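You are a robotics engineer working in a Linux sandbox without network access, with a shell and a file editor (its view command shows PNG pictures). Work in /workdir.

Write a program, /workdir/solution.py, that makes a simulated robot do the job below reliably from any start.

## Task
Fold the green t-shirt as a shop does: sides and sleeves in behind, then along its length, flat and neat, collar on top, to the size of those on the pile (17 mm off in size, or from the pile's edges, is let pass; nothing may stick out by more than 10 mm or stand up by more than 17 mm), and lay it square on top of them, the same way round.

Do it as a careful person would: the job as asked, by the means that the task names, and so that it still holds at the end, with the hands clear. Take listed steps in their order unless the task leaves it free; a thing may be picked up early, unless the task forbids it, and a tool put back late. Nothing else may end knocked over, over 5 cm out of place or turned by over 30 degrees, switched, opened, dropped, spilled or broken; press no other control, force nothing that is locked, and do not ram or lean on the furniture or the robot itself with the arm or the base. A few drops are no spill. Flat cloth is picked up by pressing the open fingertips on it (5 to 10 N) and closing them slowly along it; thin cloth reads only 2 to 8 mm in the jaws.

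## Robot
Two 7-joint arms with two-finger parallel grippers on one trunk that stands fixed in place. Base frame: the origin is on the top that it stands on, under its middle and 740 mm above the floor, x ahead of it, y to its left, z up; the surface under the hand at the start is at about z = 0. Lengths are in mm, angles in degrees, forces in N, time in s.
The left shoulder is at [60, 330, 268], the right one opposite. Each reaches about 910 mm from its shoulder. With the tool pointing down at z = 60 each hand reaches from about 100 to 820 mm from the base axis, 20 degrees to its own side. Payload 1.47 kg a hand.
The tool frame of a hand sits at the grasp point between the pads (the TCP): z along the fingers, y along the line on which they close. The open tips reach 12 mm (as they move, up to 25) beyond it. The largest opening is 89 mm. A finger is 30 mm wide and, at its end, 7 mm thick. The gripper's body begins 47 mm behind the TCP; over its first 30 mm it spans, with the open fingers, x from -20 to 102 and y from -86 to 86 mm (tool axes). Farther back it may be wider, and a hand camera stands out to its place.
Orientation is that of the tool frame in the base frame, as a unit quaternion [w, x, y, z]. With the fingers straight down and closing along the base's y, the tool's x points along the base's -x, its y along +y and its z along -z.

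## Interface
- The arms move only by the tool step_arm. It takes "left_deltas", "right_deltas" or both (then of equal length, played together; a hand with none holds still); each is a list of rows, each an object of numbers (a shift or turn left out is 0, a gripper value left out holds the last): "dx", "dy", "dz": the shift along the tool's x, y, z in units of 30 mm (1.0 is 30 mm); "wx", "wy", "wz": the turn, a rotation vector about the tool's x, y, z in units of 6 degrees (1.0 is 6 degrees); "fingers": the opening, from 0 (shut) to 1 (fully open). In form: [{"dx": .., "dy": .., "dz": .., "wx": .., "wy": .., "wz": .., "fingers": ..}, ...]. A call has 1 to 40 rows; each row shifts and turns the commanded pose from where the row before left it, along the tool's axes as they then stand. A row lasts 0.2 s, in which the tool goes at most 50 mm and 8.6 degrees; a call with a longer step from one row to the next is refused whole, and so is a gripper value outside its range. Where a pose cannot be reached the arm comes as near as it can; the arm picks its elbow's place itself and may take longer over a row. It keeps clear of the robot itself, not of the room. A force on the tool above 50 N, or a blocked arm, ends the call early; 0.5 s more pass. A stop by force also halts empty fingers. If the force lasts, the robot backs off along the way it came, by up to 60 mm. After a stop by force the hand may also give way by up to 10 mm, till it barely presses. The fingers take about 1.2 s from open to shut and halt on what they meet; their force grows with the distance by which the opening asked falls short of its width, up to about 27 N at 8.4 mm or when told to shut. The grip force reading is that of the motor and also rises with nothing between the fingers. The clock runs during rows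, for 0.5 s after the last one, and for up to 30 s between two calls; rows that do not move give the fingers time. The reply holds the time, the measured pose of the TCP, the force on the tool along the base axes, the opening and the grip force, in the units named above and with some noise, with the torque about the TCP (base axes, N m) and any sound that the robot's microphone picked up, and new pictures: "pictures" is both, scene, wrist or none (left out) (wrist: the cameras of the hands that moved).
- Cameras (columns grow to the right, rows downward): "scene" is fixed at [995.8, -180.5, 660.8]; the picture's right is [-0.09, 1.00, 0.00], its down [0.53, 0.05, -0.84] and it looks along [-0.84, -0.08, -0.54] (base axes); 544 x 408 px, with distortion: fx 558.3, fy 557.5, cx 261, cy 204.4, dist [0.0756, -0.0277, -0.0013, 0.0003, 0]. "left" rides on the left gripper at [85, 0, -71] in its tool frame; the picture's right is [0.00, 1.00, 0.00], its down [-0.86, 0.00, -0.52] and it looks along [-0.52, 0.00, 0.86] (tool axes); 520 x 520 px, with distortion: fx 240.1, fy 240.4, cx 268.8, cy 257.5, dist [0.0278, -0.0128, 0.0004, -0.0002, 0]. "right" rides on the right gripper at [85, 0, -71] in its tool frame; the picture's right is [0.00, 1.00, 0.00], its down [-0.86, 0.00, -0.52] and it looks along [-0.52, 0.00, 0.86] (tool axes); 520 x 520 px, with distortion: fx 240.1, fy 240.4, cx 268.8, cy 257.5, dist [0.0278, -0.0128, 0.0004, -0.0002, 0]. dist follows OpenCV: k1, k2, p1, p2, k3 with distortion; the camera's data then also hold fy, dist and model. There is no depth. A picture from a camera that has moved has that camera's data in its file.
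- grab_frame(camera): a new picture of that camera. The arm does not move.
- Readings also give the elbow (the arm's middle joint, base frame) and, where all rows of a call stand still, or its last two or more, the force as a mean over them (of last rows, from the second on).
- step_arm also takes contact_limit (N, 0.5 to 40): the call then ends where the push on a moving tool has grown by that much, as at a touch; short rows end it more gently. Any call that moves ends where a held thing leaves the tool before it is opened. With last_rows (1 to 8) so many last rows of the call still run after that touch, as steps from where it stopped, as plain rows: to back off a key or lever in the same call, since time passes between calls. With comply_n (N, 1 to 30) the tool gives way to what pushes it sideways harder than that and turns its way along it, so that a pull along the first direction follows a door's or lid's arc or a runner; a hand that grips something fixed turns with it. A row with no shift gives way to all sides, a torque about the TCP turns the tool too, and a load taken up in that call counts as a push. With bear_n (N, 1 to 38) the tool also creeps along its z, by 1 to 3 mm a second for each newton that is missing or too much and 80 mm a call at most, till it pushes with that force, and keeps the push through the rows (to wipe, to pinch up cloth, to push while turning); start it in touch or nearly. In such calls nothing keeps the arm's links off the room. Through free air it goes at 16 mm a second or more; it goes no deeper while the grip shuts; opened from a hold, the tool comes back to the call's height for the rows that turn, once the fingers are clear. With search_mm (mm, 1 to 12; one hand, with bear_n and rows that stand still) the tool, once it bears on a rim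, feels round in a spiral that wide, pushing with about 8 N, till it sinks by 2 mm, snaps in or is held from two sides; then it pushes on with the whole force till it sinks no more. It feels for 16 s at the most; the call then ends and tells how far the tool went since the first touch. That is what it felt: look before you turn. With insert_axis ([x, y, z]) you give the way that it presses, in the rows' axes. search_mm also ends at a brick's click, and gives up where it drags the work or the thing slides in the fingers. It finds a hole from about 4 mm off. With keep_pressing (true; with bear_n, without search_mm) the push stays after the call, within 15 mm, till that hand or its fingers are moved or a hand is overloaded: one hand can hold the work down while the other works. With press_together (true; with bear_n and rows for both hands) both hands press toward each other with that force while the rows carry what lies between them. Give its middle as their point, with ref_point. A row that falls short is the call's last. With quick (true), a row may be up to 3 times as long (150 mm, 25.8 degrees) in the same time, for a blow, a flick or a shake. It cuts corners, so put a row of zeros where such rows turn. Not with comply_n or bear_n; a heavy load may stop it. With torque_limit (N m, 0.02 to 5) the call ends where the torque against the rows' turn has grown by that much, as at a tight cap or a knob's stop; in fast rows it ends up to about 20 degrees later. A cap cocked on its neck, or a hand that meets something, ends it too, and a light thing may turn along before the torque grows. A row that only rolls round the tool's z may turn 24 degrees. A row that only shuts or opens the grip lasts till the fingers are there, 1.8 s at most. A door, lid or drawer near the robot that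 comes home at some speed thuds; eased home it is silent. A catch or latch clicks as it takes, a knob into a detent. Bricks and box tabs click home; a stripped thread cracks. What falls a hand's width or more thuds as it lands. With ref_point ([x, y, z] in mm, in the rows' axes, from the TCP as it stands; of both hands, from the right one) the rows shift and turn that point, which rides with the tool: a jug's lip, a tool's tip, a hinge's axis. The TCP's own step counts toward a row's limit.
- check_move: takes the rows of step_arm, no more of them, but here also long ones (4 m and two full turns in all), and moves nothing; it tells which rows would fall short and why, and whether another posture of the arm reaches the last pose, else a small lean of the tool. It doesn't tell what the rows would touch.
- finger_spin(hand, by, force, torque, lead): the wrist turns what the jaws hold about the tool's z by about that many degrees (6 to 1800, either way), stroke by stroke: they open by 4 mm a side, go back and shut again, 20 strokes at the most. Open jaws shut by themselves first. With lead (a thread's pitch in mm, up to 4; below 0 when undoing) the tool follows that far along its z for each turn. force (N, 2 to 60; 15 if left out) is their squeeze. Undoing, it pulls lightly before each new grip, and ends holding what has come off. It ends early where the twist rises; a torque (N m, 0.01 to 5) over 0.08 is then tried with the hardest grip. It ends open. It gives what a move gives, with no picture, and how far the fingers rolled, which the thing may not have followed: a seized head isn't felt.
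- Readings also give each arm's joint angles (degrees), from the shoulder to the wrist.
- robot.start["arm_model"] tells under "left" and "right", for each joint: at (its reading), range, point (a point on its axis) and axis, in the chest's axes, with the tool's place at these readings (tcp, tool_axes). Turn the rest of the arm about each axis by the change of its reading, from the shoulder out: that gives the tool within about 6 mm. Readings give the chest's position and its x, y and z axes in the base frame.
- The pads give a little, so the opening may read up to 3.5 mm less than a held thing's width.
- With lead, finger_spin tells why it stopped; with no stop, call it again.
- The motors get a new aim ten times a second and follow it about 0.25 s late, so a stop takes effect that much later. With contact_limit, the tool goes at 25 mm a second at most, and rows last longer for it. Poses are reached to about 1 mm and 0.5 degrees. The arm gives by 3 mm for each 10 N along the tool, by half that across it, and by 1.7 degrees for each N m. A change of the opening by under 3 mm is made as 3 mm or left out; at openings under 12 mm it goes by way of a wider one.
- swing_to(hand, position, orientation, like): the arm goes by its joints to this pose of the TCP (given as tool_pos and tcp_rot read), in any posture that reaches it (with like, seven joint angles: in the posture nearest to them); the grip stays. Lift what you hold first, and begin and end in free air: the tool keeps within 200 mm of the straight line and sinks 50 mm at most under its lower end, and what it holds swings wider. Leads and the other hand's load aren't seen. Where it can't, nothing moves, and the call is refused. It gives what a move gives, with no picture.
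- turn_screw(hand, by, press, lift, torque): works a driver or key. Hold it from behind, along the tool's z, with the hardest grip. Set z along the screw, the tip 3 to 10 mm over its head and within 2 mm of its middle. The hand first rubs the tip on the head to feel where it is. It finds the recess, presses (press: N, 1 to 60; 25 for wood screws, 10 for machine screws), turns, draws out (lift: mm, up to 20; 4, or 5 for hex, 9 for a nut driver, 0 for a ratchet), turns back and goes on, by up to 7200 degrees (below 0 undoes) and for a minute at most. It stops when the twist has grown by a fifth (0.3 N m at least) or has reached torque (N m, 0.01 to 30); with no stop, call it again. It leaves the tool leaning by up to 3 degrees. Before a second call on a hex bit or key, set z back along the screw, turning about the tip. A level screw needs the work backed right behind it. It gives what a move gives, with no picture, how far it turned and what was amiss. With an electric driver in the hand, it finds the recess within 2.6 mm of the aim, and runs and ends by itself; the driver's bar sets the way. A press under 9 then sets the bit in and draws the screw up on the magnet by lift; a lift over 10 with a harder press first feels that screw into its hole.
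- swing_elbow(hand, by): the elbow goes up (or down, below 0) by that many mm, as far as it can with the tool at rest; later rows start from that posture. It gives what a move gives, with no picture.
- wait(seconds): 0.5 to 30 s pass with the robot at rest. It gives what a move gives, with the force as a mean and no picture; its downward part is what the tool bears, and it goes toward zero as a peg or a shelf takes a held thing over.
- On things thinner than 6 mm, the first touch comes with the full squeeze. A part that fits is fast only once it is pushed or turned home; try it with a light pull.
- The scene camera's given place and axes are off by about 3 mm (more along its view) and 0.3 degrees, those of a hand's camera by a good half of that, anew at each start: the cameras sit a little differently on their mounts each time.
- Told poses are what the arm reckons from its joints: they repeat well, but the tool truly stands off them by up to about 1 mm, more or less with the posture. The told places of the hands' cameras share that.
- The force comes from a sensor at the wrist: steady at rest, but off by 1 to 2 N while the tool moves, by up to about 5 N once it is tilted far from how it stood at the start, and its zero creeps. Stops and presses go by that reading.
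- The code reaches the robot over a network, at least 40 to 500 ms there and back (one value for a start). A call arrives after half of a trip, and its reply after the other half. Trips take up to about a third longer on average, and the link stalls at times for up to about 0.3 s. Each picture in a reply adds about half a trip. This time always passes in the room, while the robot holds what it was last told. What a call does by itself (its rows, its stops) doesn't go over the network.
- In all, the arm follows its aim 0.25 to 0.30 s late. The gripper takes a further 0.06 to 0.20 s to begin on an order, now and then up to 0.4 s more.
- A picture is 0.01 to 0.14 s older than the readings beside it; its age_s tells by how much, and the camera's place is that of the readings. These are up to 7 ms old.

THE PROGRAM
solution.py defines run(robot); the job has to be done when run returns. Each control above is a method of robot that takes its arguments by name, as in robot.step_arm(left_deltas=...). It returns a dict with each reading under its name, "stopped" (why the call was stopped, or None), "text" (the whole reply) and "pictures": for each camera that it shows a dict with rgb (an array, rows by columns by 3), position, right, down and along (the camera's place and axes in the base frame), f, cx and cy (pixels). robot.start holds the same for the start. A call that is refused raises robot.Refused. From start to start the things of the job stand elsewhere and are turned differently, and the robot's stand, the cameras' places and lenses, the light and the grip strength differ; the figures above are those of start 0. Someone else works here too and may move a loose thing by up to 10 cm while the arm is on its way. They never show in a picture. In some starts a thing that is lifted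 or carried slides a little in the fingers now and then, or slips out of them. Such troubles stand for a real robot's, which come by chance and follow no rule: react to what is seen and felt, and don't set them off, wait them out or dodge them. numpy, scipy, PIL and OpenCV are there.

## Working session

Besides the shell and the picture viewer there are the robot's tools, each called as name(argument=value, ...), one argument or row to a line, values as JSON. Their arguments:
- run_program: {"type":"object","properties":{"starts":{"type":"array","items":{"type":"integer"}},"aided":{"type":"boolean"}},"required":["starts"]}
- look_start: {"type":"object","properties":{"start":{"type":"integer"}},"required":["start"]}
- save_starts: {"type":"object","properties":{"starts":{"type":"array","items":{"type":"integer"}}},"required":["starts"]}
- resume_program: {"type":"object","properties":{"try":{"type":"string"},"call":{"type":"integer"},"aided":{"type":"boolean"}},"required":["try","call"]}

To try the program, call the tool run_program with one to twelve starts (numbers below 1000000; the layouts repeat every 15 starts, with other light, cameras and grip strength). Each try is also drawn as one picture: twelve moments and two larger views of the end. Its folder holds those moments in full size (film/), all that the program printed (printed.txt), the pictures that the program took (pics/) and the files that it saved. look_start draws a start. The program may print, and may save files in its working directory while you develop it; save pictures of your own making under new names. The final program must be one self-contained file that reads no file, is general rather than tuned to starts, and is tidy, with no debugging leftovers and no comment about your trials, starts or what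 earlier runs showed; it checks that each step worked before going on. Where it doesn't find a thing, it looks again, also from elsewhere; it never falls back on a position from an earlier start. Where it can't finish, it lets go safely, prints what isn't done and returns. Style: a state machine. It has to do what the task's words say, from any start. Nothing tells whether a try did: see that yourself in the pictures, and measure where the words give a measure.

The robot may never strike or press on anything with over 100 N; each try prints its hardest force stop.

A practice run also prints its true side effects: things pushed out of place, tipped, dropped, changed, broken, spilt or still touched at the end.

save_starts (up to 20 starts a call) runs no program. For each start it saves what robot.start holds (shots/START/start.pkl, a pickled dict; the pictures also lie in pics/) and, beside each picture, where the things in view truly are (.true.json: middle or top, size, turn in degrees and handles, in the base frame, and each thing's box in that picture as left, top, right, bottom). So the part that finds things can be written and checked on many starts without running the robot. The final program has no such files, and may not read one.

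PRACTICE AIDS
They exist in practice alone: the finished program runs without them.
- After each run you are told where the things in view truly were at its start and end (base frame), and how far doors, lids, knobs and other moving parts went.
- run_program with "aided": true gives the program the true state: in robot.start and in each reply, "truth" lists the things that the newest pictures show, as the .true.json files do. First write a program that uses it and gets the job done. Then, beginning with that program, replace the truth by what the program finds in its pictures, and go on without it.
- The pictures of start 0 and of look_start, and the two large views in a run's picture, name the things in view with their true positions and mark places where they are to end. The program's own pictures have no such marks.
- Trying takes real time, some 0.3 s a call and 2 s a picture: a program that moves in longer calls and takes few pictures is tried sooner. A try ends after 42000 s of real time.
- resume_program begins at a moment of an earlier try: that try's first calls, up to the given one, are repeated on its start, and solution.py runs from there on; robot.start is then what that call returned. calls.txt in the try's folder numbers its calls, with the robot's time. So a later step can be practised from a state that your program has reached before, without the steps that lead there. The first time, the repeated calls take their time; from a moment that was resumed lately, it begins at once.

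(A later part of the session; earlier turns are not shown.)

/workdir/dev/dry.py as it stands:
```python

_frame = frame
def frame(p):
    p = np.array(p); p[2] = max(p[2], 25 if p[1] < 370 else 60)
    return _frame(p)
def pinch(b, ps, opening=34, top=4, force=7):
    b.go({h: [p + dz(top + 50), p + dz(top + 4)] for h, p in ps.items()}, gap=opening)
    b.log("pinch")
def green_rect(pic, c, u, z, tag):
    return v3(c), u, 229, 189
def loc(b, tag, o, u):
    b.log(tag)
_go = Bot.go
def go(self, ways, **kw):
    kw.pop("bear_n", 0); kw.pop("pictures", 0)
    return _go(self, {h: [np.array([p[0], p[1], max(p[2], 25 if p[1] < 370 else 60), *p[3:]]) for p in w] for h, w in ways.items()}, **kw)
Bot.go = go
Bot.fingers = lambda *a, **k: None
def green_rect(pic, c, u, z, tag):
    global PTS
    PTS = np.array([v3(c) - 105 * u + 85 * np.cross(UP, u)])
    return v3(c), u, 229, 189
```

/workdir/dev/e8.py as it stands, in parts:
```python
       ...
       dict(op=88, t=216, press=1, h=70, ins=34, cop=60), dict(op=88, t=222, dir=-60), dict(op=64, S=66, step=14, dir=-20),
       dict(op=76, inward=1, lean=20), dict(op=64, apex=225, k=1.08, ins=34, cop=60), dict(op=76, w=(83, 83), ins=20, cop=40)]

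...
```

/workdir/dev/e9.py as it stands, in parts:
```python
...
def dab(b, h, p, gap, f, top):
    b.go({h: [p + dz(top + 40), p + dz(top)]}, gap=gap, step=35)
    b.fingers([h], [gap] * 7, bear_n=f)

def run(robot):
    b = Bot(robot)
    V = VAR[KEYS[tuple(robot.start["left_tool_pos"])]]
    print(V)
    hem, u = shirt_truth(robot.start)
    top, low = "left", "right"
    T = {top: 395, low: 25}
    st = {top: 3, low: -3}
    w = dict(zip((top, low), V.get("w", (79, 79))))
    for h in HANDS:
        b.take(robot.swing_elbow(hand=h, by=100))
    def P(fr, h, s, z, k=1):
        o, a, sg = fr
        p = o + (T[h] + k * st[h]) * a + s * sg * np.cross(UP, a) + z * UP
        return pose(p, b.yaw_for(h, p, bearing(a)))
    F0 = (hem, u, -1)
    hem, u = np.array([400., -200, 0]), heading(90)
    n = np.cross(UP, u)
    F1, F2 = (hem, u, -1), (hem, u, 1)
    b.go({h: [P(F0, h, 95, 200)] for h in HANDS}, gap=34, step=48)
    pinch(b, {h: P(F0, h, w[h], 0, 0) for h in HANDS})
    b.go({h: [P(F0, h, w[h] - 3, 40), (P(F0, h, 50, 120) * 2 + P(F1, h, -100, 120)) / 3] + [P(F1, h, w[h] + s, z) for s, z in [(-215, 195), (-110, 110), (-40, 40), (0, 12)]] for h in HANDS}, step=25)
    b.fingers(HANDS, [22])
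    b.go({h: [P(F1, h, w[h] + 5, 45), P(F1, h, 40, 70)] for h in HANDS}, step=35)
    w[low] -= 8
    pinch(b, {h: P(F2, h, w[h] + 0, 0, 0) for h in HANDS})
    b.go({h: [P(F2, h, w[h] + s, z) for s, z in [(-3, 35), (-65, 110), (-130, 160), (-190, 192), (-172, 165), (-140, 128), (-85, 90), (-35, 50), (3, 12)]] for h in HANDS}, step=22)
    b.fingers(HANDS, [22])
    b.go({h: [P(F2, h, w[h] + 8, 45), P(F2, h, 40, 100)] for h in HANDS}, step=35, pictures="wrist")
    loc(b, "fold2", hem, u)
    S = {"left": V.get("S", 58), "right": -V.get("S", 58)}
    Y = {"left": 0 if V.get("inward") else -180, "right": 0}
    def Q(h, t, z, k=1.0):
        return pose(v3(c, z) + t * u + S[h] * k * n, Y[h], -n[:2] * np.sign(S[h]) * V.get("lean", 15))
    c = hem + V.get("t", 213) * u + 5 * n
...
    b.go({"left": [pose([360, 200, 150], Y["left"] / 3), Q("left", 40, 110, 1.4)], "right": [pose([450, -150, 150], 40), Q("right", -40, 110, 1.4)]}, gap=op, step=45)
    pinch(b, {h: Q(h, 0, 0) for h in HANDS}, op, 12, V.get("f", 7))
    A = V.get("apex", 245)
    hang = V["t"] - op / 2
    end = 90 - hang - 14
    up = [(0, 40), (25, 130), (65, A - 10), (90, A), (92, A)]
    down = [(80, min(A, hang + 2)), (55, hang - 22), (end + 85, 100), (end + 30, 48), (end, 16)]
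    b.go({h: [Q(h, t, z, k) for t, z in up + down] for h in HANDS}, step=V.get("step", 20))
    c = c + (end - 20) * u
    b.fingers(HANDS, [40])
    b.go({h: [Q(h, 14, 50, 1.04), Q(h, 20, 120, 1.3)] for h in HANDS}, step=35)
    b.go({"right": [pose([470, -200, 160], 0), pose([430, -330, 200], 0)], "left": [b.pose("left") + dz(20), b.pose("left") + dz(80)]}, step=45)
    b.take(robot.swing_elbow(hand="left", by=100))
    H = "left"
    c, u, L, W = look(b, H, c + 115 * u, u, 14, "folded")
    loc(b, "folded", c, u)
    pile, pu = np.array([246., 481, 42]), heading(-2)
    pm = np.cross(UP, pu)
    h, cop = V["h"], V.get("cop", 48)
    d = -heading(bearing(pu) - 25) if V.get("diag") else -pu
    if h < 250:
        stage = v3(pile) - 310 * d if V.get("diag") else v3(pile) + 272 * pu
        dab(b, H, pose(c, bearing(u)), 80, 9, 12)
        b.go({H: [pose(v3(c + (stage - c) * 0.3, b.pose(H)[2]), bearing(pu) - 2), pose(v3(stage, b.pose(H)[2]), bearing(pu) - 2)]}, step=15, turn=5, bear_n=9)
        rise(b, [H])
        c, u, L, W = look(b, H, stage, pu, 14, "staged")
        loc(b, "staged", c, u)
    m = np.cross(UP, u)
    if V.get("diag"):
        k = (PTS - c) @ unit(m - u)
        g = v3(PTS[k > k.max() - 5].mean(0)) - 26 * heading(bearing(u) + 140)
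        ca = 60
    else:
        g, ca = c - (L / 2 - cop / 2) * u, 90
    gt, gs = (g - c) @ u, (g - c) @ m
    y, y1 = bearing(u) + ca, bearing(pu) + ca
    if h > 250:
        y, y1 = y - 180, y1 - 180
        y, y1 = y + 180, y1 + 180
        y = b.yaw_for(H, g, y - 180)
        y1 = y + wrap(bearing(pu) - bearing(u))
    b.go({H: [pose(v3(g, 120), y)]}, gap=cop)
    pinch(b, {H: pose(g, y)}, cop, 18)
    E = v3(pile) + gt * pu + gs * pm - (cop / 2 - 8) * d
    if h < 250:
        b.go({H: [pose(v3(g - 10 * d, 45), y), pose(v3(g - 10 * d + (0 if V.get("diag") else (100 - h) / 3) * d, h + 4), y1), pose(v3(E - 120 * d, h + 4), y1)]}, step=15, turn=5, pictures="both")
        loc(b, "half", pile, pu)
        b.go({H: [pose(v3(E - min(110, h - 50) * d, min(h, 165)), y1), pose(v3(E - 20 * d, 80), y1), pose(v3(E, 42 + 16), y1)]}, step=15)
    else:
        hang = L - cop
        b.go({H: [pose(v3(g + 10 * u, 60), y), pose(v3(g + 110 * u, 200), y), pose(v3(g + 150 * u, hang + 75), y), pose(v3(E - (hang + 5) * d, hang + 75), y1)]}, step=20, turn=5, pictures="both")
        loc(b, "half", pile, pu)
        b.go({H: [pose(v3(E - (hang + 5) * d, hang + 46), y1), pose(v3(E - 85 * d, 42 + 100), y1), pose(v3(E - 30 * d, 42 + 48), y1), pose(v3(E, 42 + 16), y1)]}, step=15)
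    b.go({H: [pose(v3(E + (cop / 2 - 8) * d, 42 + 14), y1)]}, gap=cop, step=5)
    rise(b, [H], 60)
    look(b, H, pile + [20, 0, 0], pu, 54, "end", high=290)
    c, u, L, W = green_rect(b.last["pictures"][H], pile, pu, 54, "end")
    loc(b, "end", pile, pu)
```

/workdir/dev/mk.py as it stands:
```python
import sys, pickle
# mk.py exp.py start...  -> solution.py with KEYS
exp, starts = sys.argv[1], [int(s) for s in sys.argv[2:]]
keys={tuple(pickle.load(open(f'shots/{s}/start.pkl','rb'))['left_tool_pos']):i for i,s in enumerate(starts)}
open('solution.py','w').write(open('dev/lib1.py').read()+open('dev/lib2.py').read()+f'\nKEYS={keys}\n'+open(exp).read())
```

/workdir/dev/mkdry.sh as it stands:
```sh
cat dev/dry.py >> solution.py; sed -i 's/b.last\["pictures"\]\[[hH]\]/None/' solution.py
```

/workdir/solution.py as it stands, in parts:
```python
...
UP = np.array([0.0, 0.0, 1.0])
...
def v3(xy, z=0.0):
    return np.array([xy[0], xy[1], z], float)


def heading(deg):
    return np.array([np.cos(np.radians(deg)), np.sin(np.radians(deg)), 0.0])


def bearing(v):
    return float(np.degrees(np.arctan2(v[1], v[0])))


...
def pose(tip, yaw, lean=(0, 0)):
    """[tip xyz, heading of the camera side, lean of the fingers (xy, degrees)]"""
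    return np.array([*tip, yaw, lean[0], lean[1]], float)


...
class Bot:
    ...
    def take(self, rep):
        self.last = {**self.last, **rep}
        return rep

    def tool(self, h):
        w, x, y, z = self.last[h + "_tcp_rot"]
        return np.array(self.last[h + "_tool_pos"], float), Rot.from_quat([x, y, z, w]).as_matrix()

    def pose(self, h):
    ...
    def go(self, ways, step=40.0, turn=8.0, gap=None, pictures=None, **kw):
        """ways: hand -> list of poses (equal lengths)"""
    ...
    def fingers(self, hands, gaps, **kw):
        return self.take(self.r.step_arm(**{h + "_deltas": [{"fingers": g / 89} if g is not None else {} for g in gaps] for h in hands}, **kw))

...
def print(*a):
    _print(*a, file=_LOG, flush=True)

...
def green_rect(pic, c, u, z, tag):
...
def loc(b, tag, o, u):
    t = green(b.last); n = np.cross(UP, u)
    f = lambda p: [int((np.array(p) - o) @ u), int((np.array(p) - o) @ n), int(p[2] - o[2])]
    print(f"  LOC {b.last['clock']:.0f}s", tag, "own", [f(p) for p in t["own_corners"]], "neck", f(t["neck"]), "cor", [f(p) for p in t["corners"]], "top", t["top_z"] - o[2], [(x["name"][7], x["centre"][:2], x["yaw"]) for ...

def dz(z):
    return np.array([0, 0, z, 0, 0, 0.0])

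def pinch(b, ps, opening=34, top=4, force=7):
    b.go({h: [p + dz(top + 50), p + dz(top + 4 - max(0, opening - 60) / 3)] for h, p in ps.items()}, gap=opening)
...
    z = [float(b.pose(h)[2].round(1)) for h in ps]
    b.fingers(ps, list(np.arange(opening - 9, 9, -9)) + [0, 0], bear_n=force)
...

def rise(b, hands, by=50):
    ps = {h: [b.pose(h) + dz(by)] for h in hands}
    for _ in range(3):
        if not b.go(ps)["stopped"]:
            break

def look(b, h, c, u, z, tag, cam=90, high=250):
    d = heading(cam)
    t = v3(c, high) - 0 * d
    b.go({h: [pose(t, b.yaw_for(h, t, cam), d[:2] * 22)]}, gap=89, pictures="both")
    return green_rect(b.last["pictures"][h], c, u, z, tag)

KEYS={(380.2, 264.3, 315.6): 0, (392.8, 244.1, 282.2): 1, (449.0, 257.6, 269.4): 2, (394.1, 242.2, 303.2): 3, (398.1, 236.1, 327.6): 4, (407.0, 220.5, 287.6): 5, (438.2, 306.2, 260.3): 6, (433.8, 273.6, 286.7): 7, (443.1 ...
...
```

View /workdir/tmp/a.png

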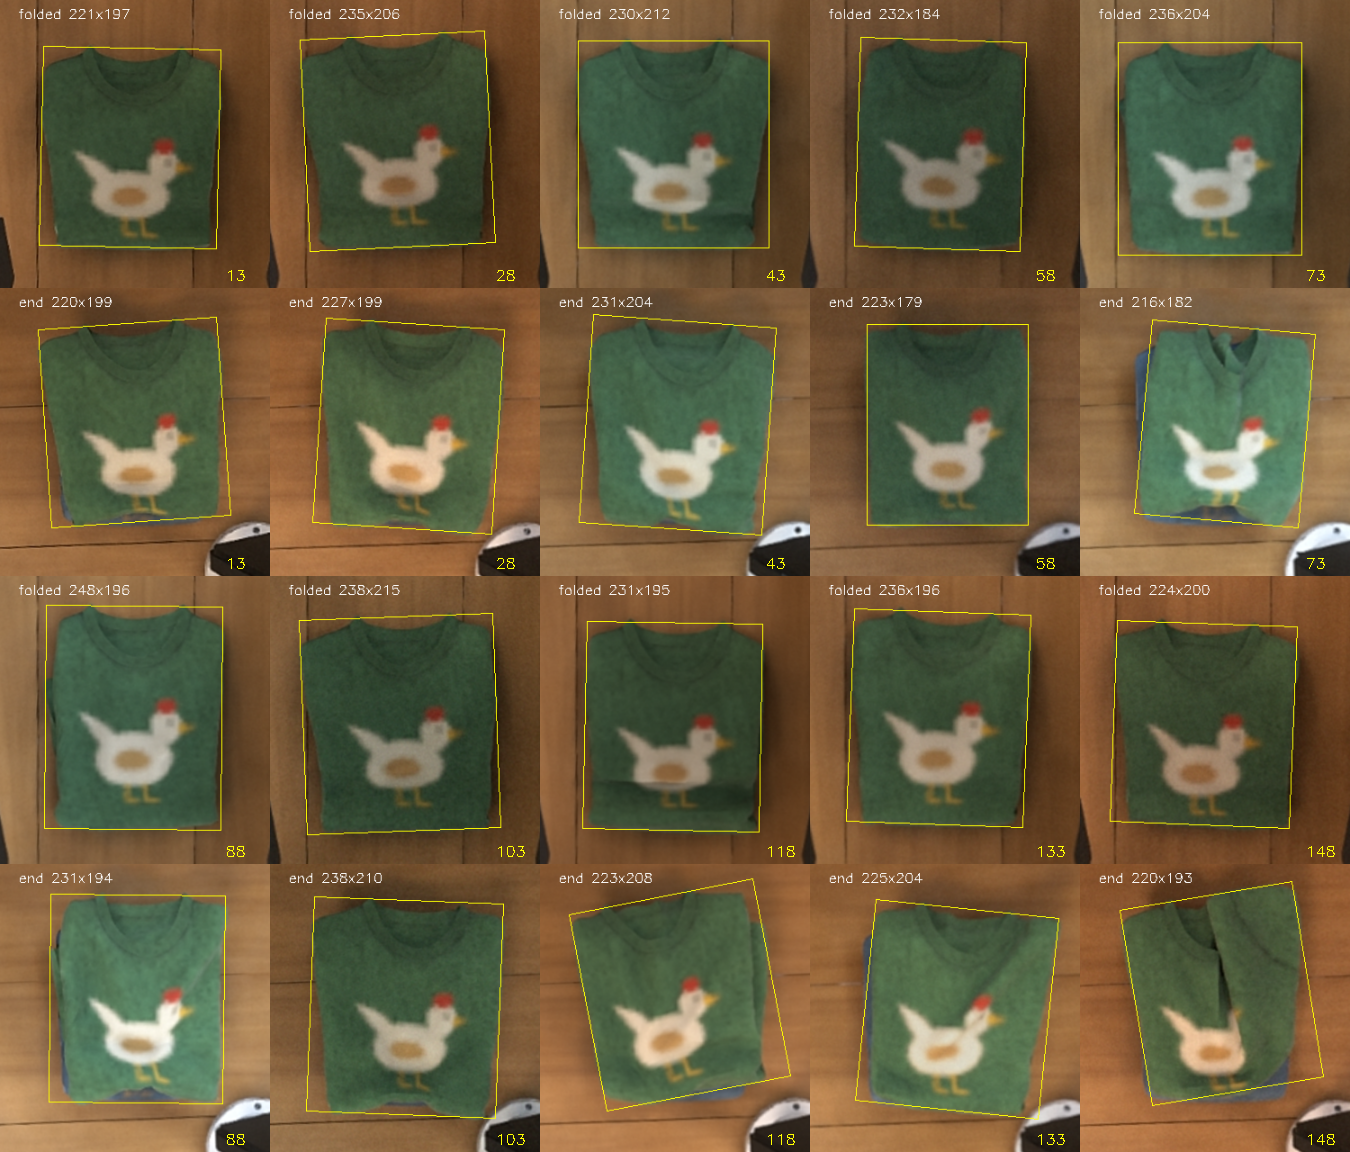

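```bash
cd /workdir; python3 - <<'EOF'
s=open('dev/e9.py').read()
i=s.index('def dab'); j=s.index('    pile, pu = ')
body=s[i:j].replace('w[low] -= 8','w[low] -= 5').replace('(79, 79)','(83, 83)').replace('V.get("t", 213)','210').replace('V.get("S", 58)','V.get("S", 62)').replace('+ 5 * n','+ 6 * n')
a=body.index('    hang = V'); e=body.index('    b.go({h: [Q(h, t, z, k) for t, z in up')
body=body[:a]+'''    hang = 210 - op / 2
    end = 80 - (hang - A + 40) - hang - 25
    up = [(0, 40), (30, A - 15), (80, A)]
    down = [(end + 0.6 * A + 25, A), (end + 20, 45), (end, 16)]
'''+body[e:]
body=body.replace('[pose([470, -200, 160], 0), pose([430, -330, 200], 0)]','[pose([470, -330, 160], 0), pose([400, -480, 200], 0)]')
head='''VAR = [dict(apex=104, op=64, h=120), dict(apex=124, op=64, h=140, rel=1), dict(apex=144, op=64, h=120, rel=1), dict(apex=104, op=44, h=140), dict(apex=124, op=44, h=120, rel=1),
       dict(apex=144, op=44, h=160), dict(apex=164, op=44, h=110, rel=1), dict(apex=84, op=44, h=130, rel=1), dict(apex=124, op=44, inward=1, lean=20, h=130, cop=34), dict(apex=124, op=54, w=(87, 87), h=130, cop=34, rel=1)]

def top(b, H, tag, z=0):
    b.go({H: [b.pose(H) + dz(45)]}, pictures="wrist")
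    if not b.last["pictures"]:
        b.take(b.r.step_arm(**{H + "_deltas": [{}]}, pictures="wrist"))
    print("  TOP", tag, [t["top_z"] - z for t in b.last["truth"] if "green" in t["name"]])

'''
tail='''    pile, pu = np.array([246., 481, 42]), heading(-2)
    pm = np.cross(UP, pu)
    h, cop = V["h"], V.get("cop", 40)
    d = -pu
    m = np.cross(UP, u)
    if KEYS[tuple(robot.start["left_tool_pos"])] % 2 == 0:
        for s in (-68, 68, -34, 34, 0):
            dab(b, H, pose(c - (L / 2 - 18) * u + s * m, bearing(u) - 90), 0, 12, 24)
            rise(b, [H], 35)
        top(b, H, "fold edge")
        for t, s in ((-55, 72), (-10, 72), (35, 72), (70, 72), (70, -72), (35, -72), (-10, -72), (-55, -72)):
            dab(b, H, pose(c + t * u + s * m, bearing(u)), 0, 12, 20)
            rise(b, [H], 30)
        top(b, H, "sides")
    stage = v3(pile) + 272 * pu
    dab(b, H, pose(c, bearing(u)), 80, 9, 12)
    b.go({H: [pose(v3([450, 50], b.pose(H)[2]), bearing(pu) - 2), pose(v3(stage - 220 * pm, b.pose(H)[2]), bearing(pu) - 2), pose(v3(stage, b.pose(H)[2]), bearing(pu) - 2)]}, step=22, turn=5, bear_n=9)
    rise(b, [H])
    c, u, L, W = look(b, H, stage, pu, 14, "staged")
    loc(b, "staged", c, u)
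    g = c - (L / 2 - cop / 2) * u
    y, y1 = bearing(u) + 90, bearing(pu) + 90
    b.go({H: [pose(v3(g, 120), y)]}, gap=cop)
    pinch(b, {H: pose(g, y)}, cop, 18)
    E = v3(pile) - (L / 2 - cop / 2) * pu - (cop / 2 - 10) * d
    b.go({H: [pose(v3(g - 10 * d, 45), y), pose(v3(g - 10 * d + (100 - h) / 3 * d, h + 4), y1), pose(v3(E - 120 * d, h + 4), y1),
              pose(v3(E - min(110, h - 50) * d, h), y1), pose(v3(E - 20 * d, 80), y1), pose(v3(E, 42 + 18), y1)]}, step=15, turn=5)
    if V.get("rel"):
        b.fingers([H], [0] * 4, bear_n=3)
        b.take(robot.step_arm(left_deltas=[dict(dy=float((b.tool(H)[1].T @ d)[1] * 4 / 30), fingers=g / 89) for g in (14, 22, 30, 38, 46)], bear_n=3))
    else:
        b.go({H: [pose(v3(E + (cop / 2 - 8) * d, 42 + 14), y1)]}, gap=cop, step=5)
    rise(b, [H], 60)
    look(b, H, pile + [20, 0, 0], pu, 54, "end", high=290)
    c, u, L, W = green_rect(b.last["pictures"][H], pile, pu, 54, "end")
    loc(b, "end", pile, pu)
    for t, s in ((-95, 0), (-95, 35), (-65, 0), (-95, 66)):
        dab(b, H, pose(v3(pile) + t * pu + s * pm, 90), 0, 12, 64)
        rise(b, [H], 35)
    top(b, H, "pile", 42)
'''
open('dev/e10.py','w').write(head+body.replace('top, low = "left", "right"','hi, low = "left", "right"').replace('{top:','{hi:').replace('(top, low)','(hi, low)')+tail)
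EOF
python3 dev/mk.py dev/e10.py 13 28 43 58 73 88 103 118 133 148; sh dev/mkdry.sh; echo 'top = lambda *a: None' >> solution.py
```

```text
(no output)
```

run_program(
  starts=[58],
  aided=true,
)

```text
start 58: the program ran to its end; ended at 98 s after 34 calls; force stops 0; side effects: none; picture: runs/020_start58/film.png
truly, at the start (base frame, mm): green t-shirt middle [233.0, 21.0, 2.0], its own corners (two of the hem, then the upper outer ends) [[34.0, -184.0, 2.0], [364.0, -232.0, 2.0], [499.0, 98.0, 3.0], [0.0, 171.0, 3.0]], the middle of its top edge [263.0, 222.0, 2.0], 100% lying open; folded blue t-shirt middle [246.0, 481.0, 31.0], turned -92.0 degrees; folded yellow t-shirt middle [256.0, 470.0, 10.0], turned -95.0 degrees
truly, at the end (base frame, mm): green t-shirt middle [233.0, 21.0, 2.0], its own corners (two of the hem, then the upper outer ends) [[34.0, -184.0, 2.0], [364.0, -232.0, 2.0], [499.0, 98.0, 3.0], [0.0, 171.0, 3.0]], the middle of its top edge [263.0, 222.0, 2.0], 100% lying open; folded blue t-shirt middle [246.0, 481.0, 31.0], turned -92.0 degrees; folded yellow t-shirt middle [256.0, 470.0, 10.0], turned -95.0 degrees
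```

```bash
cd /workdir; ls runs | tail -1; grep -E "OFF|stopped" runs/020_*/log.txt | cut -c1-330; python3 dev/mk.py dev/e10.py 13 28 43 58 73 88 103 118 133 148
```

```text
020_start58
   OFF left [-3.9 -1.8 -1.9 -8.   0.5 -0.8] ['left hand out of reach, approached as far as the arm can: row 34 (row 34: the arm is stretched; short by 4.0 mm and 8.0 degrees)']
```

```bash
cd /workdir && ls && ls dev runs | head -80 && cat dev/lib1.py dev/lib2.py
```

```text
dev
pics
runs
shots
solution.py
start0
tmp
dev:
dry.py
e1.py
e10.py
e2.py
e3.py
e4.py
e5.py
e6.py
e7.py
e8.py
e9.py
kin0.py
lib0.py
lib1.py
lib2.py
mk.py
mkdry.sh
vis0.py

runs:
002_start1
003_start5
004_start11
004_start4
006_start154
006_start169
006_start199
006_start4
006_start64
006_start94
007_start0
007_start13
009_start118
009_start43
009_start88
010_start103
010_start118
010_start13
010_start133
010_start148
010_start28
010_start43
010_start58
010_start73
010_start88
011_start133
011_start58
011_start88
012_start103
013_start103
013_start118
013_start13
013_start133
013_start148
013_start28
013_start43
013_start58
013_start73
013_start88
014_start58
015_start103
015_start118
015_start13
015_start133
015_start148
015_start28
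015_start43
015_start58
015_start73
015_start88
016_start103
016_start118
017_start103
017_start118
017_start13
017_start133
017_start148
017_start28
017_start43
import time
import numpy as np
import cv2
from scipy.spatial.transform import Rotation as Rot

UP = np.array([0.0, 0.0, 1.0])
HANDS = ("left", "right")
TIP = 24.5
BASE = {"left": np.array([60.0, 330, 0]), "right": np.array([60.0, -330, 0])}


def unit(v):
    v = np.asarray(v, float)
    return v / np.linalg.norm(v)


def v3(xy, z=0.0):
    return np.array([xy[0], xy[1], z], float)


def heading(deg):
    return np.array([np.cos(np.radians(deg)), np.sin(np.radians(deg)), 0.0])


def bearing(v):
    return float(np.degrees(np.arctan2(v[1], v[0])))


def wrap(a):
    return (a + 180) % 360 - 180


def pose(tip, yaw, lean=(0, 0)):
    """[tip xyz, heading of the camera side, lean of the fingers (xy, degrees)]"""
    return np.array([*tip, yaw, lean[0], lean[1]], float)


def frame(p):
    x = heading(p[3])
    R = Rot.from_rotvec(np.radians([p[5], -p[4], 0]) * 1.0).as_matrix() @ np.column_stack([x, np.cross(-UP, x), -UP])
    return p[:3] - TIP * R[:, 2], R


class Bot:
    def __init__(self, robot):
        self.r = robot
        self.last = robot.start
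        self.t0 = time.time()

    def take(self, rep):
        self.last = {**self.last, **rep}
        return rep

    def tool(self, h):
        w, x, y, z = self.last[h + "_tcp_rot"]
        return np.array(self.last[h + "_tool_pos"], float), Rot.from_quat([x, y, z, w]).as_matrix()

    def pose(self, h):
        p, R = self.tool(h)
        z = R[:, 2]
        s = np.hypot(z[0], z[1])
        lean = z[:2] / max(s, 1e-9) * np.degrees(np.arctan2(s, -z[2]))
        x = Rot.from_rotvec(np.radians([lean[1], -lean[0], 0])).as_matrix().T @ R[:, 0]
        guess = bearing(p - BASE[h]) + self.last[h + "_joint angles"][6] * (1 if h == "left" else -1)
        return pose(p + TIP * z, guess + wrap(bearing(x) - guess), lean)

    def yaw_for(self, h, tip, yaw):
        a = bearing(tip - BASE[h])
        return a + wrap(yaw - a)

    def rows(self, h, path, gaps):
        p, R = self.tool(h)
        out = []
        for ps, f in zip(path, gaps):
            q, S = frame(ps)
            d = R.T @ (q - p) / 30
            w = np.degrees(Rot.from_matrix(R.T @ S).as_rotvec()) / 6
            row = dict(zip(("dx", "dy", "dz", "wx", "wy", "wz"), map(float, (*d, *w))))
            if f is not None:
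                row["fingers"] = float(np.clip(f / 89.0, 0, 1))
            out.append(row)
            p, R = q, S
        return out

    def go(self, ways, step=40.0, turn=8.0, gap=None, pictures=None, **kw):
        """ways: hand -> list of poses (equal lengths)"""
        ways = {h: np.vstack([self.pose(h), w]) for h, w in ways.items()}
        cost = 0
        for w in ways.values():
            fr = [frame(p)[0] for p in w]
            d = np.diff(w, axis=0)
            cost = np.maximum(cost, np.maximum(np.maximum(np.linalg.norm(d[:, :3], axis=1), np.linalg.norm(np.diff(fr, axis=0), axis=1)) / step,
                                               np.linalg.norm(d[:, 3:], axis=1) / turn))
        s = np.concatenate([[0], np.cumsum(cost + 1e-6)])
        n = int(np.ceil(s[-1]))
        at = np.linspace(0, s[-1], n + 1)[1:]
        rows = {h: self.rows(h, np.column_stack([np.interp(at, s, w[:, k]) for k in range(6)]), [gap] * n) for h, w in ways.items()}
        for i in range(0, n, 40):
            a = {h + "_deltas": r[i:i + 40] for h, r in rows.items()}
            if pictures and i + 40 >= n:
                a["pictures"] = pictures
            rep = self.take(self.r.step_arm(**a, **kw))
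            if rep["stopped"]:
                print("   stopped:", rep["stopped"])
                break
        for h, w in ways.items():
            e = self.pose(h) - w[-1]
            if np.linalg.norm(e[:3]) > 9 or np.abs(e[3:]).max() > 3:
                print("   OFF", h, e.round(1), [l for l in rep["text"].split("\n") if "row" in l])
        return rep

    def fingers(self, hands, gaps, **kw):
        return self.take(self.r.step_arm(**{h + "_deltas": [{"fingers": g / 89} if g is not None else {} for g in gaps] for h in hands}, **kw))

    def log(self, tag):
        s = f"[{self.last['clock']:.1f} | {time.time()-self.t0:.0f}s] {tag}"
        for h in HANDS:
            s += f"\n     {h[0]} {self.pose(h).round(1).tolist()} F{self.last[h+'_ft_force']} gap {self.last[h+'_finger_gap']} grip {self.last[h+'_finger_force']} q{np.round(self.last[h+'_joint angles']).astype(int).tolist()}"
        for t in self.last.get("truth") or []:
            if self.last["pictures"] and "green" in t["name"]:
                s += "\n     " + str({k: v for k, v in t.items() if k not in ("name", "box")}).replace(".0", "").replace("'", "")
        print(s)

_LOG = open("log.txt", "w")
_print = print
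def print(*a):
    _print(*a, file=_LOG, flush=True)

def project(pic, P):
    d = np.asarray(P, float) - pic["position"]
    z = np.maximum(d @ pic["along"], 1e-6)
    x, y = d @ pic["right"] / z, d @ pic["down"] / z
    k1, k2, p1, p2, k3 = pic["dist"]
    r2 = np.minimum(x * x + y * y, 4)
    g = 1 + k1 * r2 + k2 * r2 ** 2 + k3 * r2 ** 3
    u = pic["cx"] + pic["f"] * (x * g + 2 * p1 * x * y + p2 * (r2 + 2 * x * x))
    v = pic["cy"] + pic["fy"] * (y * g + p1 * (r2 + 2 * y * y) + 2 * p2 * x * y)
    return np.where(r2 < 4, u, -9).astype("f"), np.where(r2 < 4, v, -9).astype("f")

def green_rect(pic, c, u, z, tag):
    from scipy import ndimage as ni
    n = np.cross(UP, u)
    T, S = np.meshgrid(np.arange(300, -300, -1.0), np.arange(200, -200, -1.0), indexing="ij")
    P = v3(c, z) + T[..., None] * u + S[..., None] * n
    im = cv2.remap(pic["rgb"], *project(pic, P), cv2.INTER_CUBIC)
    f = cv2.GaussianBlur(im.astype("f"), (0, 0), 1) + 4
    m = (f[..., 1] > 1.08 * f[..., 0]) & (f[..., 1] > 1.08 * f[..., 2])
    lab, k = ni.label(m)
    m = ni.binary_fill_holes(lab == 1 + np.argmax(np.bincount(lab.ravel())[1:]))
    (ct, cs), (a, b), ang = cv2.minAreaRect(np.column_stack([T[m], S[m]]).astype("f"))
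    if abs(wrap(2 * ang) / 2) > 45:
        a, b, ang = b, a, ang - 90
    ang = wrap(2 * ang) / 2
    im = im.copy()
    cv2.polylines(im, [np.int32([[200 - s, 300 - t] for t, s in cv2.boxPoints(((ct, cs), (a, b), ang))])], True, (255, 255, 0))
    cv2.putText(im, f"{tag} {a:.0f}x{b:.0f}", (70, 160), 0, 0.5, (255, 255, 255))
    cv2.imwrite(f"top_{tag}.png", im[140:460, 50:350, ::-1] if a < 300 else im[..., ::-1])
    print("  RECT", tag, round(a), round(b), "at", round(ct), round(cs), round(ang, 1), "fill", round(m.sum() / a / b, 3))
    global PTS
    PTS = P[m]
    return v3(c) + ct * u + cs * n, heading(bearing(u) + ang), a, b

def green(rep):
    return [t for t in rep["truth"] if "green" in t["name"]][0]

def shirt_truth(rep):
    t = green(rep)
    c = np.array(t["own_corners"]); hem = v3((c[0] + c[1]) / 2)
    return hem, unit(v3(t["neck"]) - hem)

def loc(b, tag, o, u):
    t = green(b.last); n = np.cross(UP, u)
    f = lambda p: [int((np.array(p) - o) @ u), int((np.array(p) - o) @ n), int(p[2] - o[2])]
    print(f"  LOC {b.last['clock']:.0f}s", tag, "own", [f(p) for p in t["own_corners"]], "neck", f(t["neck"]), "cor", [f(p) for p in t["corners"]], "top", t["top_z"] - o[2], [(x["name"][7], x["centre"][:2], x["yaw"]) for x in b.last["truth"] if "fold" in x["name"] and o[2] > 9])

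def dz(z):
    return np.array([0, 0, z, 0, 0, 0.0])

def pinch(b, ps, opening=34, top=4, force=7):
    b.go({h: [p + dz(top + 50), p + dz(top + 4 - max(0, opening - 60) / 3)] for h, p in ps.items()}, gap=opening)
    b.fingers(ps, [opening] * (3 if top < 6 else 7), bear_n=force)
    z = [float(b.pose(h)[2].round(1)) for h in ps]
    b.fingers(ps, list(np.arange(opening - 9, 9, -9)) + [0, 0], bear_n=force)
    print("  PINCH", z, [(float(b.pose(h)[2].round(1)), b.last[h + "_finger_gap"], b.last[h + "_finger_force"]) for h in ps])

def rise(b, hands, by=50):
    ps = {h: [b.pose(h) + dz(by)] for h in hands}
    for _ in range(3):
        if not b.go(ps)["stopped"]:
            break

def look(b, h, c, u, z, tag, cam=90, high=250):
    d = heading(cam)
    t = v3(c, high) - 0 * d
    b.go({h: [pose(t, b.yaw_for(h, t, cam), d[:2] * 22)]}, gap=89, pictures="both")
    return green_rect(b.last["pictures"][h], c, u, z, tag)
```

```bash
cd /workdir && cat dev/e10.py && cat dev/mk.py dev/mkdry.sh tmp/rep.py && tail -40 runs/020_start58/log.txt
```

```text
VAR = [dict(apex=104, op=64, h=120), dict(apex=124, op=64, h=140, rel=1), dict(apex=144, op=64, h=120, rel=1), dict(apex=104, op=44, h=140), dict(apex=124, op=44, h=120, rel=1),
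       dict(apex=144, op=44, h=160), dict(apex=164, op=44, h=110, rel=1), dict(apex=84, op=44, h=130, rel=1), dict(apex=124, op=44, inward=1, lean=20, h=130, cop=34), dict(apex=124, op=54, w=(87, 87), h=130, cop=34, rel=1)]

def top(b, H, tag, z=0):
    b.go({H: [b.pose(H) + dz(45)]}, pictures="wrist")
    if not b.last["pictures"]:
        b.take(b.r.step_arm(**{H + "_deltas": [{}]}, pictures="wrist"))
    print("  TOP", tag, [t["top_z"] - z for t in b.last["truth"] if "green" in t["name"]])

def dab(b, h, p, gap, f, top):
    b.go({h: [p + dz(top + 40), p + dz(top)]}, gap=gap, step=35)
    b.fingers([h], [gap] * 7, bear_n=f)

def run(robot):
    b = Bot(robot)
    V = VAR[KEYS[tuple(robot.start["left_tool_pos"])]]
    print(V)
    hem, u = shirt_truth(robot.start)
    hi, low = "left", "right"
    T = {hi: 395, low: 25}
    st = {hi: 3, low: -3}
    w = dict(zip((hi, low), V.get("w", (83, 83))))
    for h in HANDS:
        b.take(robot.swing_elbow(hand=h, by=100))
    def P(fr, h, s, z, k=1):
        o, a, sg = fr
        p = o + (T[h] + k * st[h]) * a + s * sg * np.cross(UP, a) + z * UP
        return pose(p, b.yaw_for(h, p, bearing(a)))
    F0 = (hem, u, -1)
    hem, u = np.array([400., -200, 0]), heading(90)
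    n = np.cross(UP, u)
    F1, F2 = (hem, u, -1), (hem, u, 1)
    b.go({h: [P(F0, h, 95, 200)] for h in HANDS}, gap=34, step=48)
    pinch(b, {h: P(F0, h, w[h], 0, 0) for h in HANDS})
    b.go({h: [P(F0, h, w[h] - 3, 40), (P(F0, h, 50, 120) * 2 + P(F1, h, -100, 120)) / 3] + [P(F1, h, w[h] + s, z) for s, z in [(-215, 195), (-110, 110), (-40, 40), (0, 12)]] for h in HANDS}, step=25)
    b.fingers(HANDS, [22])
    b.go({h: [P(F1, h, w[h] + 5, 45), P(F1, h, 40, 70)] for h in HANDS}, step=35)
    w[low] -= 5
    pinch(b, {h: P(F2, h, w[h] + 0, 0, 0) for h in HANDS})
    b.go({h: [P(F2, h, w[h] + s, z) for s, z in [(-3, 35), (-65, 110), (-130, 160), (-190, 192), (-172, 165), (-140, 128), (-85, 90), (-35, 50), (3, 12)]] for h in HANDS}, step=22)
    b.fingers(HANDS, [22])
    b.go({h: [P(F2, h, w[h] + 8, 45), P(F2, h, 40, 100)] for h in HANDS}, step=35, pictures="wrist")
    loc(b, "fold2", hem, u)
    S = {"left": V.get("S", 62), "right": -V.get("S", 62)}
    Y = {"left": 0 if V.get("inward") else -180, "right": 0}
    def Q(h, t, z, k=1.0):
        return pose(v3(c, z) + t * u + S[h] * k * n, Y[h], -n[:2] * np.sign(S[h]) * V.get("lean", 15))
    c = hem + 210 * u + 6 * n
    op, k = V.get("op", 64), V.get("k", 1.06)
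    b.go({"left": [pose([360, 200, 150], Y["left"] / 3), Q("left", 40, 110, 1.4)], "right": [pose([450, -150, 150], 40), Q("right", -40, 110, 1.4)]}, gap=op, step=45)
    pinch(b, {h: Q(h, 0, 0) for h in HANDS}, op, 12, V.get("f", 7))
    A = V.get("apex", 245)
    hang = 210 - op / 2
    end = 80 - (hang - A + 40) - hang - 25
    up = [(0, 40), (30, A - 15), (80, A)]
    down = [(end + 0.6 * A + 25, A), (end + 20, 45), (end, 16)]
    b.go({h: [Q(h, t, z, k) for t, z in up + down] for h in HANDS}, step=V.get("step", 20))
    c = c + (end - 20) * u
    b.fingers(HANDS, [40])
    b.go({h: [Q(h, 14, 50, 1.04), Q(h, 20, 120, 1.3)] for h in HANDS}, step=35)
    b.go({"right": [pose([470, -330, 160], 0), pose([400, -480, 200], 0)], "left": [b.pose("left") + dz(20), b.pose("left") + dz(80)]}, step=45)
    b.take(robot.swing_elbow(hand="left", by=100))
    H = "left"
    c, u, L, W = look(b, H, c + 115 * u, u, 14, "folded")
    loc(b, "folded", c, u)
    pile, pu = np.array([246., 481, 42]), heading(-2)
    pm = np.cross(UP, pu)
    h, cop = V["h"], V.get("cop", 40)
    d = -pu
    m = np.cross(UP, u)
    if KEYS[tuple(robot.start["left_tool_pos"])] % 2 == 0:
        for s in (-68, 68, -34, 34, 0):
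            dab(b, H, pose(c - (L / 2 - 18) * u + s * m, bearing(u) - 90), 0, 12, 24)
            rise(b, [H], 35)
        top(b, H, "fold edge")
        for t, s in ((-55, 72), (-10, 72), (35, 72), (70, 72), (70, -72), (35, -72), (-10, -72), (-55, -72)):
            dab(b, H, pose(c + t * u + s * m, bearing(u)), 0, 12, 20)
            rise(b, [H], 30)
        top(b, H, "sides")
    stage = v3(pile) + 272 * pu
    dab(b, H, pose(c, bearing(u)), 80, 9, 12)
    b.go({H: [pose(v3([450, 50], b.pose(H)[2]), bearing(pu) - 2), pose(v3(stage - 220 * pm, b.pose(H)[2]), bearing(pu) - 2), pose(v3(stage, b.pose(H)[2]), bearing(pu) - 2)]}, step=22, turn=5, bear_n=9)
    rise(b, [H])
    c, u, L, W = look(b, H, stage, pu, 14, "staged")
    loc(b, "staged", c, u)
    g = c - (L / 2 - cop / 2) * u
    y, y1 = bearing(u) + 90, bearing(pu) + 90
    b.go({H: [pose(v3(g, 120), y)]}, gap=cop)
    pinch(b, {H: pose(g, y)}, cop, 18)
    E = v3(pile) - (L / 2 - cop / 2) * pu - (cop / 2 - 10) * d
    b.go({H: [pose(v3(g - 10 * d, 45), y), pose(v3(g - 10 * d + (100 - h) / 3 * d, h + 4), y1), pose(v3(E - 120 * d, h + 4), y1),
              pose(v3(E - min(110, h - 50) * d, h), y1), pose(v3(E - 20 * d, 80), y1), pose(v3(E, 42 + 18), y1)]}, step=15, turn=5)
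    if V.get("rel"):
        b.fingers([H], [0] * 4, bear_n=3)
        b.take(robot.step_arm(left_deltas=[dict(dy=float((b.tool(H)[1].T @ d)[1] * 4 / 30), fingers=g / 89) for g in (14, 22, 30, 38, 46)], bear_n=3))
    else:
        b.go({H: [pose(v3(E + (cop / 2 - 8) * d, 42 + 14), y1)]}, gap=cop, step=5)
    rise(b, [H], 60)
    look(b, H, pile + [20, 0, 0], pu, 54, "end", high=290)
    c, u, L, W = green_rect(b.last["pictures"][H], pile, pu, 54, "end")
    loc(b, "end", pile, pu)
    for t, s in ((-95, 0), (-95, 35), (-65, 0), (-95, 66)):
        dab(b, H, pose(v3(pile) + t * pu + s * pm, 90), 0, 12, 64)
        rise(b, [H], 35)
    top(b, H, "pile", 42)
import sys, pickle
# mk.py exp.py start...  -> solution.py with KEYS
exp, starts = sys.argv[1], [int(s) for s in sys.argv[2:]]
keys={tuple(pickle.load(open(f'shots/{s}/start.pkl','rb'))['left_tool_pos']):i for i,s in enumerate(starts)}
open('solution.py','w').write(open('dev/lib1.py').read()+open('dev/lib2.py').read()+f'\nKEYS={keys}\n'+open(exp).read())
cat dev/dry.py >> solution.py; sed -i 's/b.last\["pictures"\]\[[hH]\]/None/' solution.py
import sys,re,glob,os,cv2,numpy as np
run=sys.argv[1]; tags=sys.argv[2].split(','); pat=sys.argv[3] if len(sys.argv)>3 else 'RECT|LOC|stopped|OFF'
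ds=sorted(glob.glob(f'runs/{run}_start*'),key=lambda d:int(d.split('start')[1]))
for d in ds:
    L=open(d+'/log.txt').read().replace('np.float64','').split('\n')
    print('==',d[14:],L[0])
    for l in L[1:]:
        if re.search(pat,l): print('   ',re.sub(r'\s+',' ',l).replace(', ',',')[:260])
rows=[]
for k in range(0,len(ds),5):
  for tag in tags:
    r=[]
    for d in ds[k:k+5]:
        f=f'{d}/top_{tag}.png'
        im=cv2.imread(f) if os.path.exists(f) else np.zeros((320,300,3),np.uint8)
        im=cv2.resize(im,(270,288)); cv2.putText(im,d[14:],(225,280),0,0.5,(0,255,255)); r.append(im)
    while len(r)<5: r.append(r[0]*0)
    rows.append(np.hstack(r))
cv2.imwrite('tmp/a.png',np.vstack(rows))
{'apex': 104, 'op': 44, 'h': 140}
[11.9 | 7s] pinch
     l [339.9, 170.5, 24.7, 81.5, 0.0, 0.2] F[-0.3, 0.1, -0.2] gap 33.4 grip 0.0 q[-8, -8, 40, 159, 10, 28, 104]
     r [283.8, -196.2, 24.7, 81.5, -0.1, -0.1] F[-0.1, 0.5, 0.4] gap 33.8 grip 0.0 q[20, -19, 14, 170, 9, 28, -57]
[20.3 | 12s] pinch
     l [318.4, 194.5, 25.5, 90.1, -0.2, 0.1] F[0.0, 0.0, 0.0] gap 33.4 grip 0.0 q[-6, -14, 37, 164, 18, 29, 105]
     r [322.2, -174.3, 24.5, 89.7, -0.2, -0.2] F[0.2, 0.4, 0.2] gap 33.8 grip 0.1 q[20, -9, 12, 162, 4, 27, -62]
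[28.2 | 16s] fold2
     l [359.1, 197.3, 99.9, 90.0, -0.2, 0.0] F[-0.1, -0.1, 0.0] gap 33.4 grip 0.1 q[-8, -22, 33, 154, 16, 46, 102]
     r [360.1, -178.0, 99.6, 90.2, 0.1, 0.1] F[-0.4, 0.0, -0.6] gap 33.8 grip 0.0 q[19, -17, 8, 153, 4, 44, -66]
[37.2 | 22s] pinch
     l [332.5, 10.1, 25.4, -179.9, 15.1, -0.1] F[-0.4, -0.2, 0.2] gap 43.7 grip 0.0 q[42, 7, 10, 146, -37, 22, -95]
     r [454.6, 11.1, 25.5, -0.1, -15.2, 0.1] F[-0.4, 0.5, 0.1] gap 44.1 grip 0.0 q[25, 34, 14, 101, 2, 58, 36]
   OFF left [-3.9 -1.8 -1.9 -8.   0.5 -0.8] ['left hand out of reach, approached as far as the arm can: row 34 (row 34: the arm is stretched; short by 4.0 mm and 8.0 degrees)']
[56.1 | 33s] folded
     l [390.1, -153.8, 248.1, 82.0, 0.5, 21.2] F[-0.3, 0.3, 0.0] gap 88.9 grip 0.1 q[65, 60, -21, 19, 5, 120, 135]
     r [401.8, -479.8, 199.7, 0.2, -0.1, -0.1] F[-0.3, -0.1, 0.0] gap 44.1 grip 0.0 q[-9, -19, -14, 136, -5, 62, -20]
[71.7 | 42s] staged
     l [518.0, 471.6, 249.7, 90.0, -0.1, 21.9] F[-0.3, 0.2, -0.3] gap 88.9 grip 0.0 q[13, -3, -19, 115, -25, 67, 94]
     r [401.8, -479.8, 199.6, 0.2, -0.1, -0.1] F[-0.2, 0.2, 0.0] gap 44.1 grip 0.0 q[-9, -19, -14, 136, -5, 62, -20]
[74.7 | 44s] pinch
     l [423.8, 475.0, 60.8, 87.9, 0.0, 0.0] F[0.1, 0.1, 0.1] gap 39.9 grip 0.0 q[14, -1, -36, 144, -1, 36, 67]
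     r [401.8, -479.7, 199.7, 0.3, -0.1, -0.1] F[-0.2, 0.2, 0.3] gap 44.1 grip 0.0 q[-9, -19, -14, 136, -5, 62, -20]
[85.8 | 51s] end
     l [267.2, 480.8, 290.3, 89.8, -0.3, 22.0] F[0.0, 0.3, -0.5] gap 88.9 grip 0.1 q[-13, -54, -1, 148, -23, 82, 79]
     r [401.8, -479.7, 199.7, 0.2, -0.1, -0.1] F[-0.3, 0.1, 0.1] gap 44.1 grip 0.0 q[-9, -19, -14, 136, -5, 62, -20]
```

```bash
cd /workdir && python3 dev/mk.py dev/e10.py 13 28 43 58 73 88 103 118 133 148 && tail -3 solution.py
```

```text
        dab(b, H, pose(v3(pile) + t * pu + s * pm, 90), 0, 12, 64)
        rise(b, [H], 35)
    top(b, H, "pile", 42)
```

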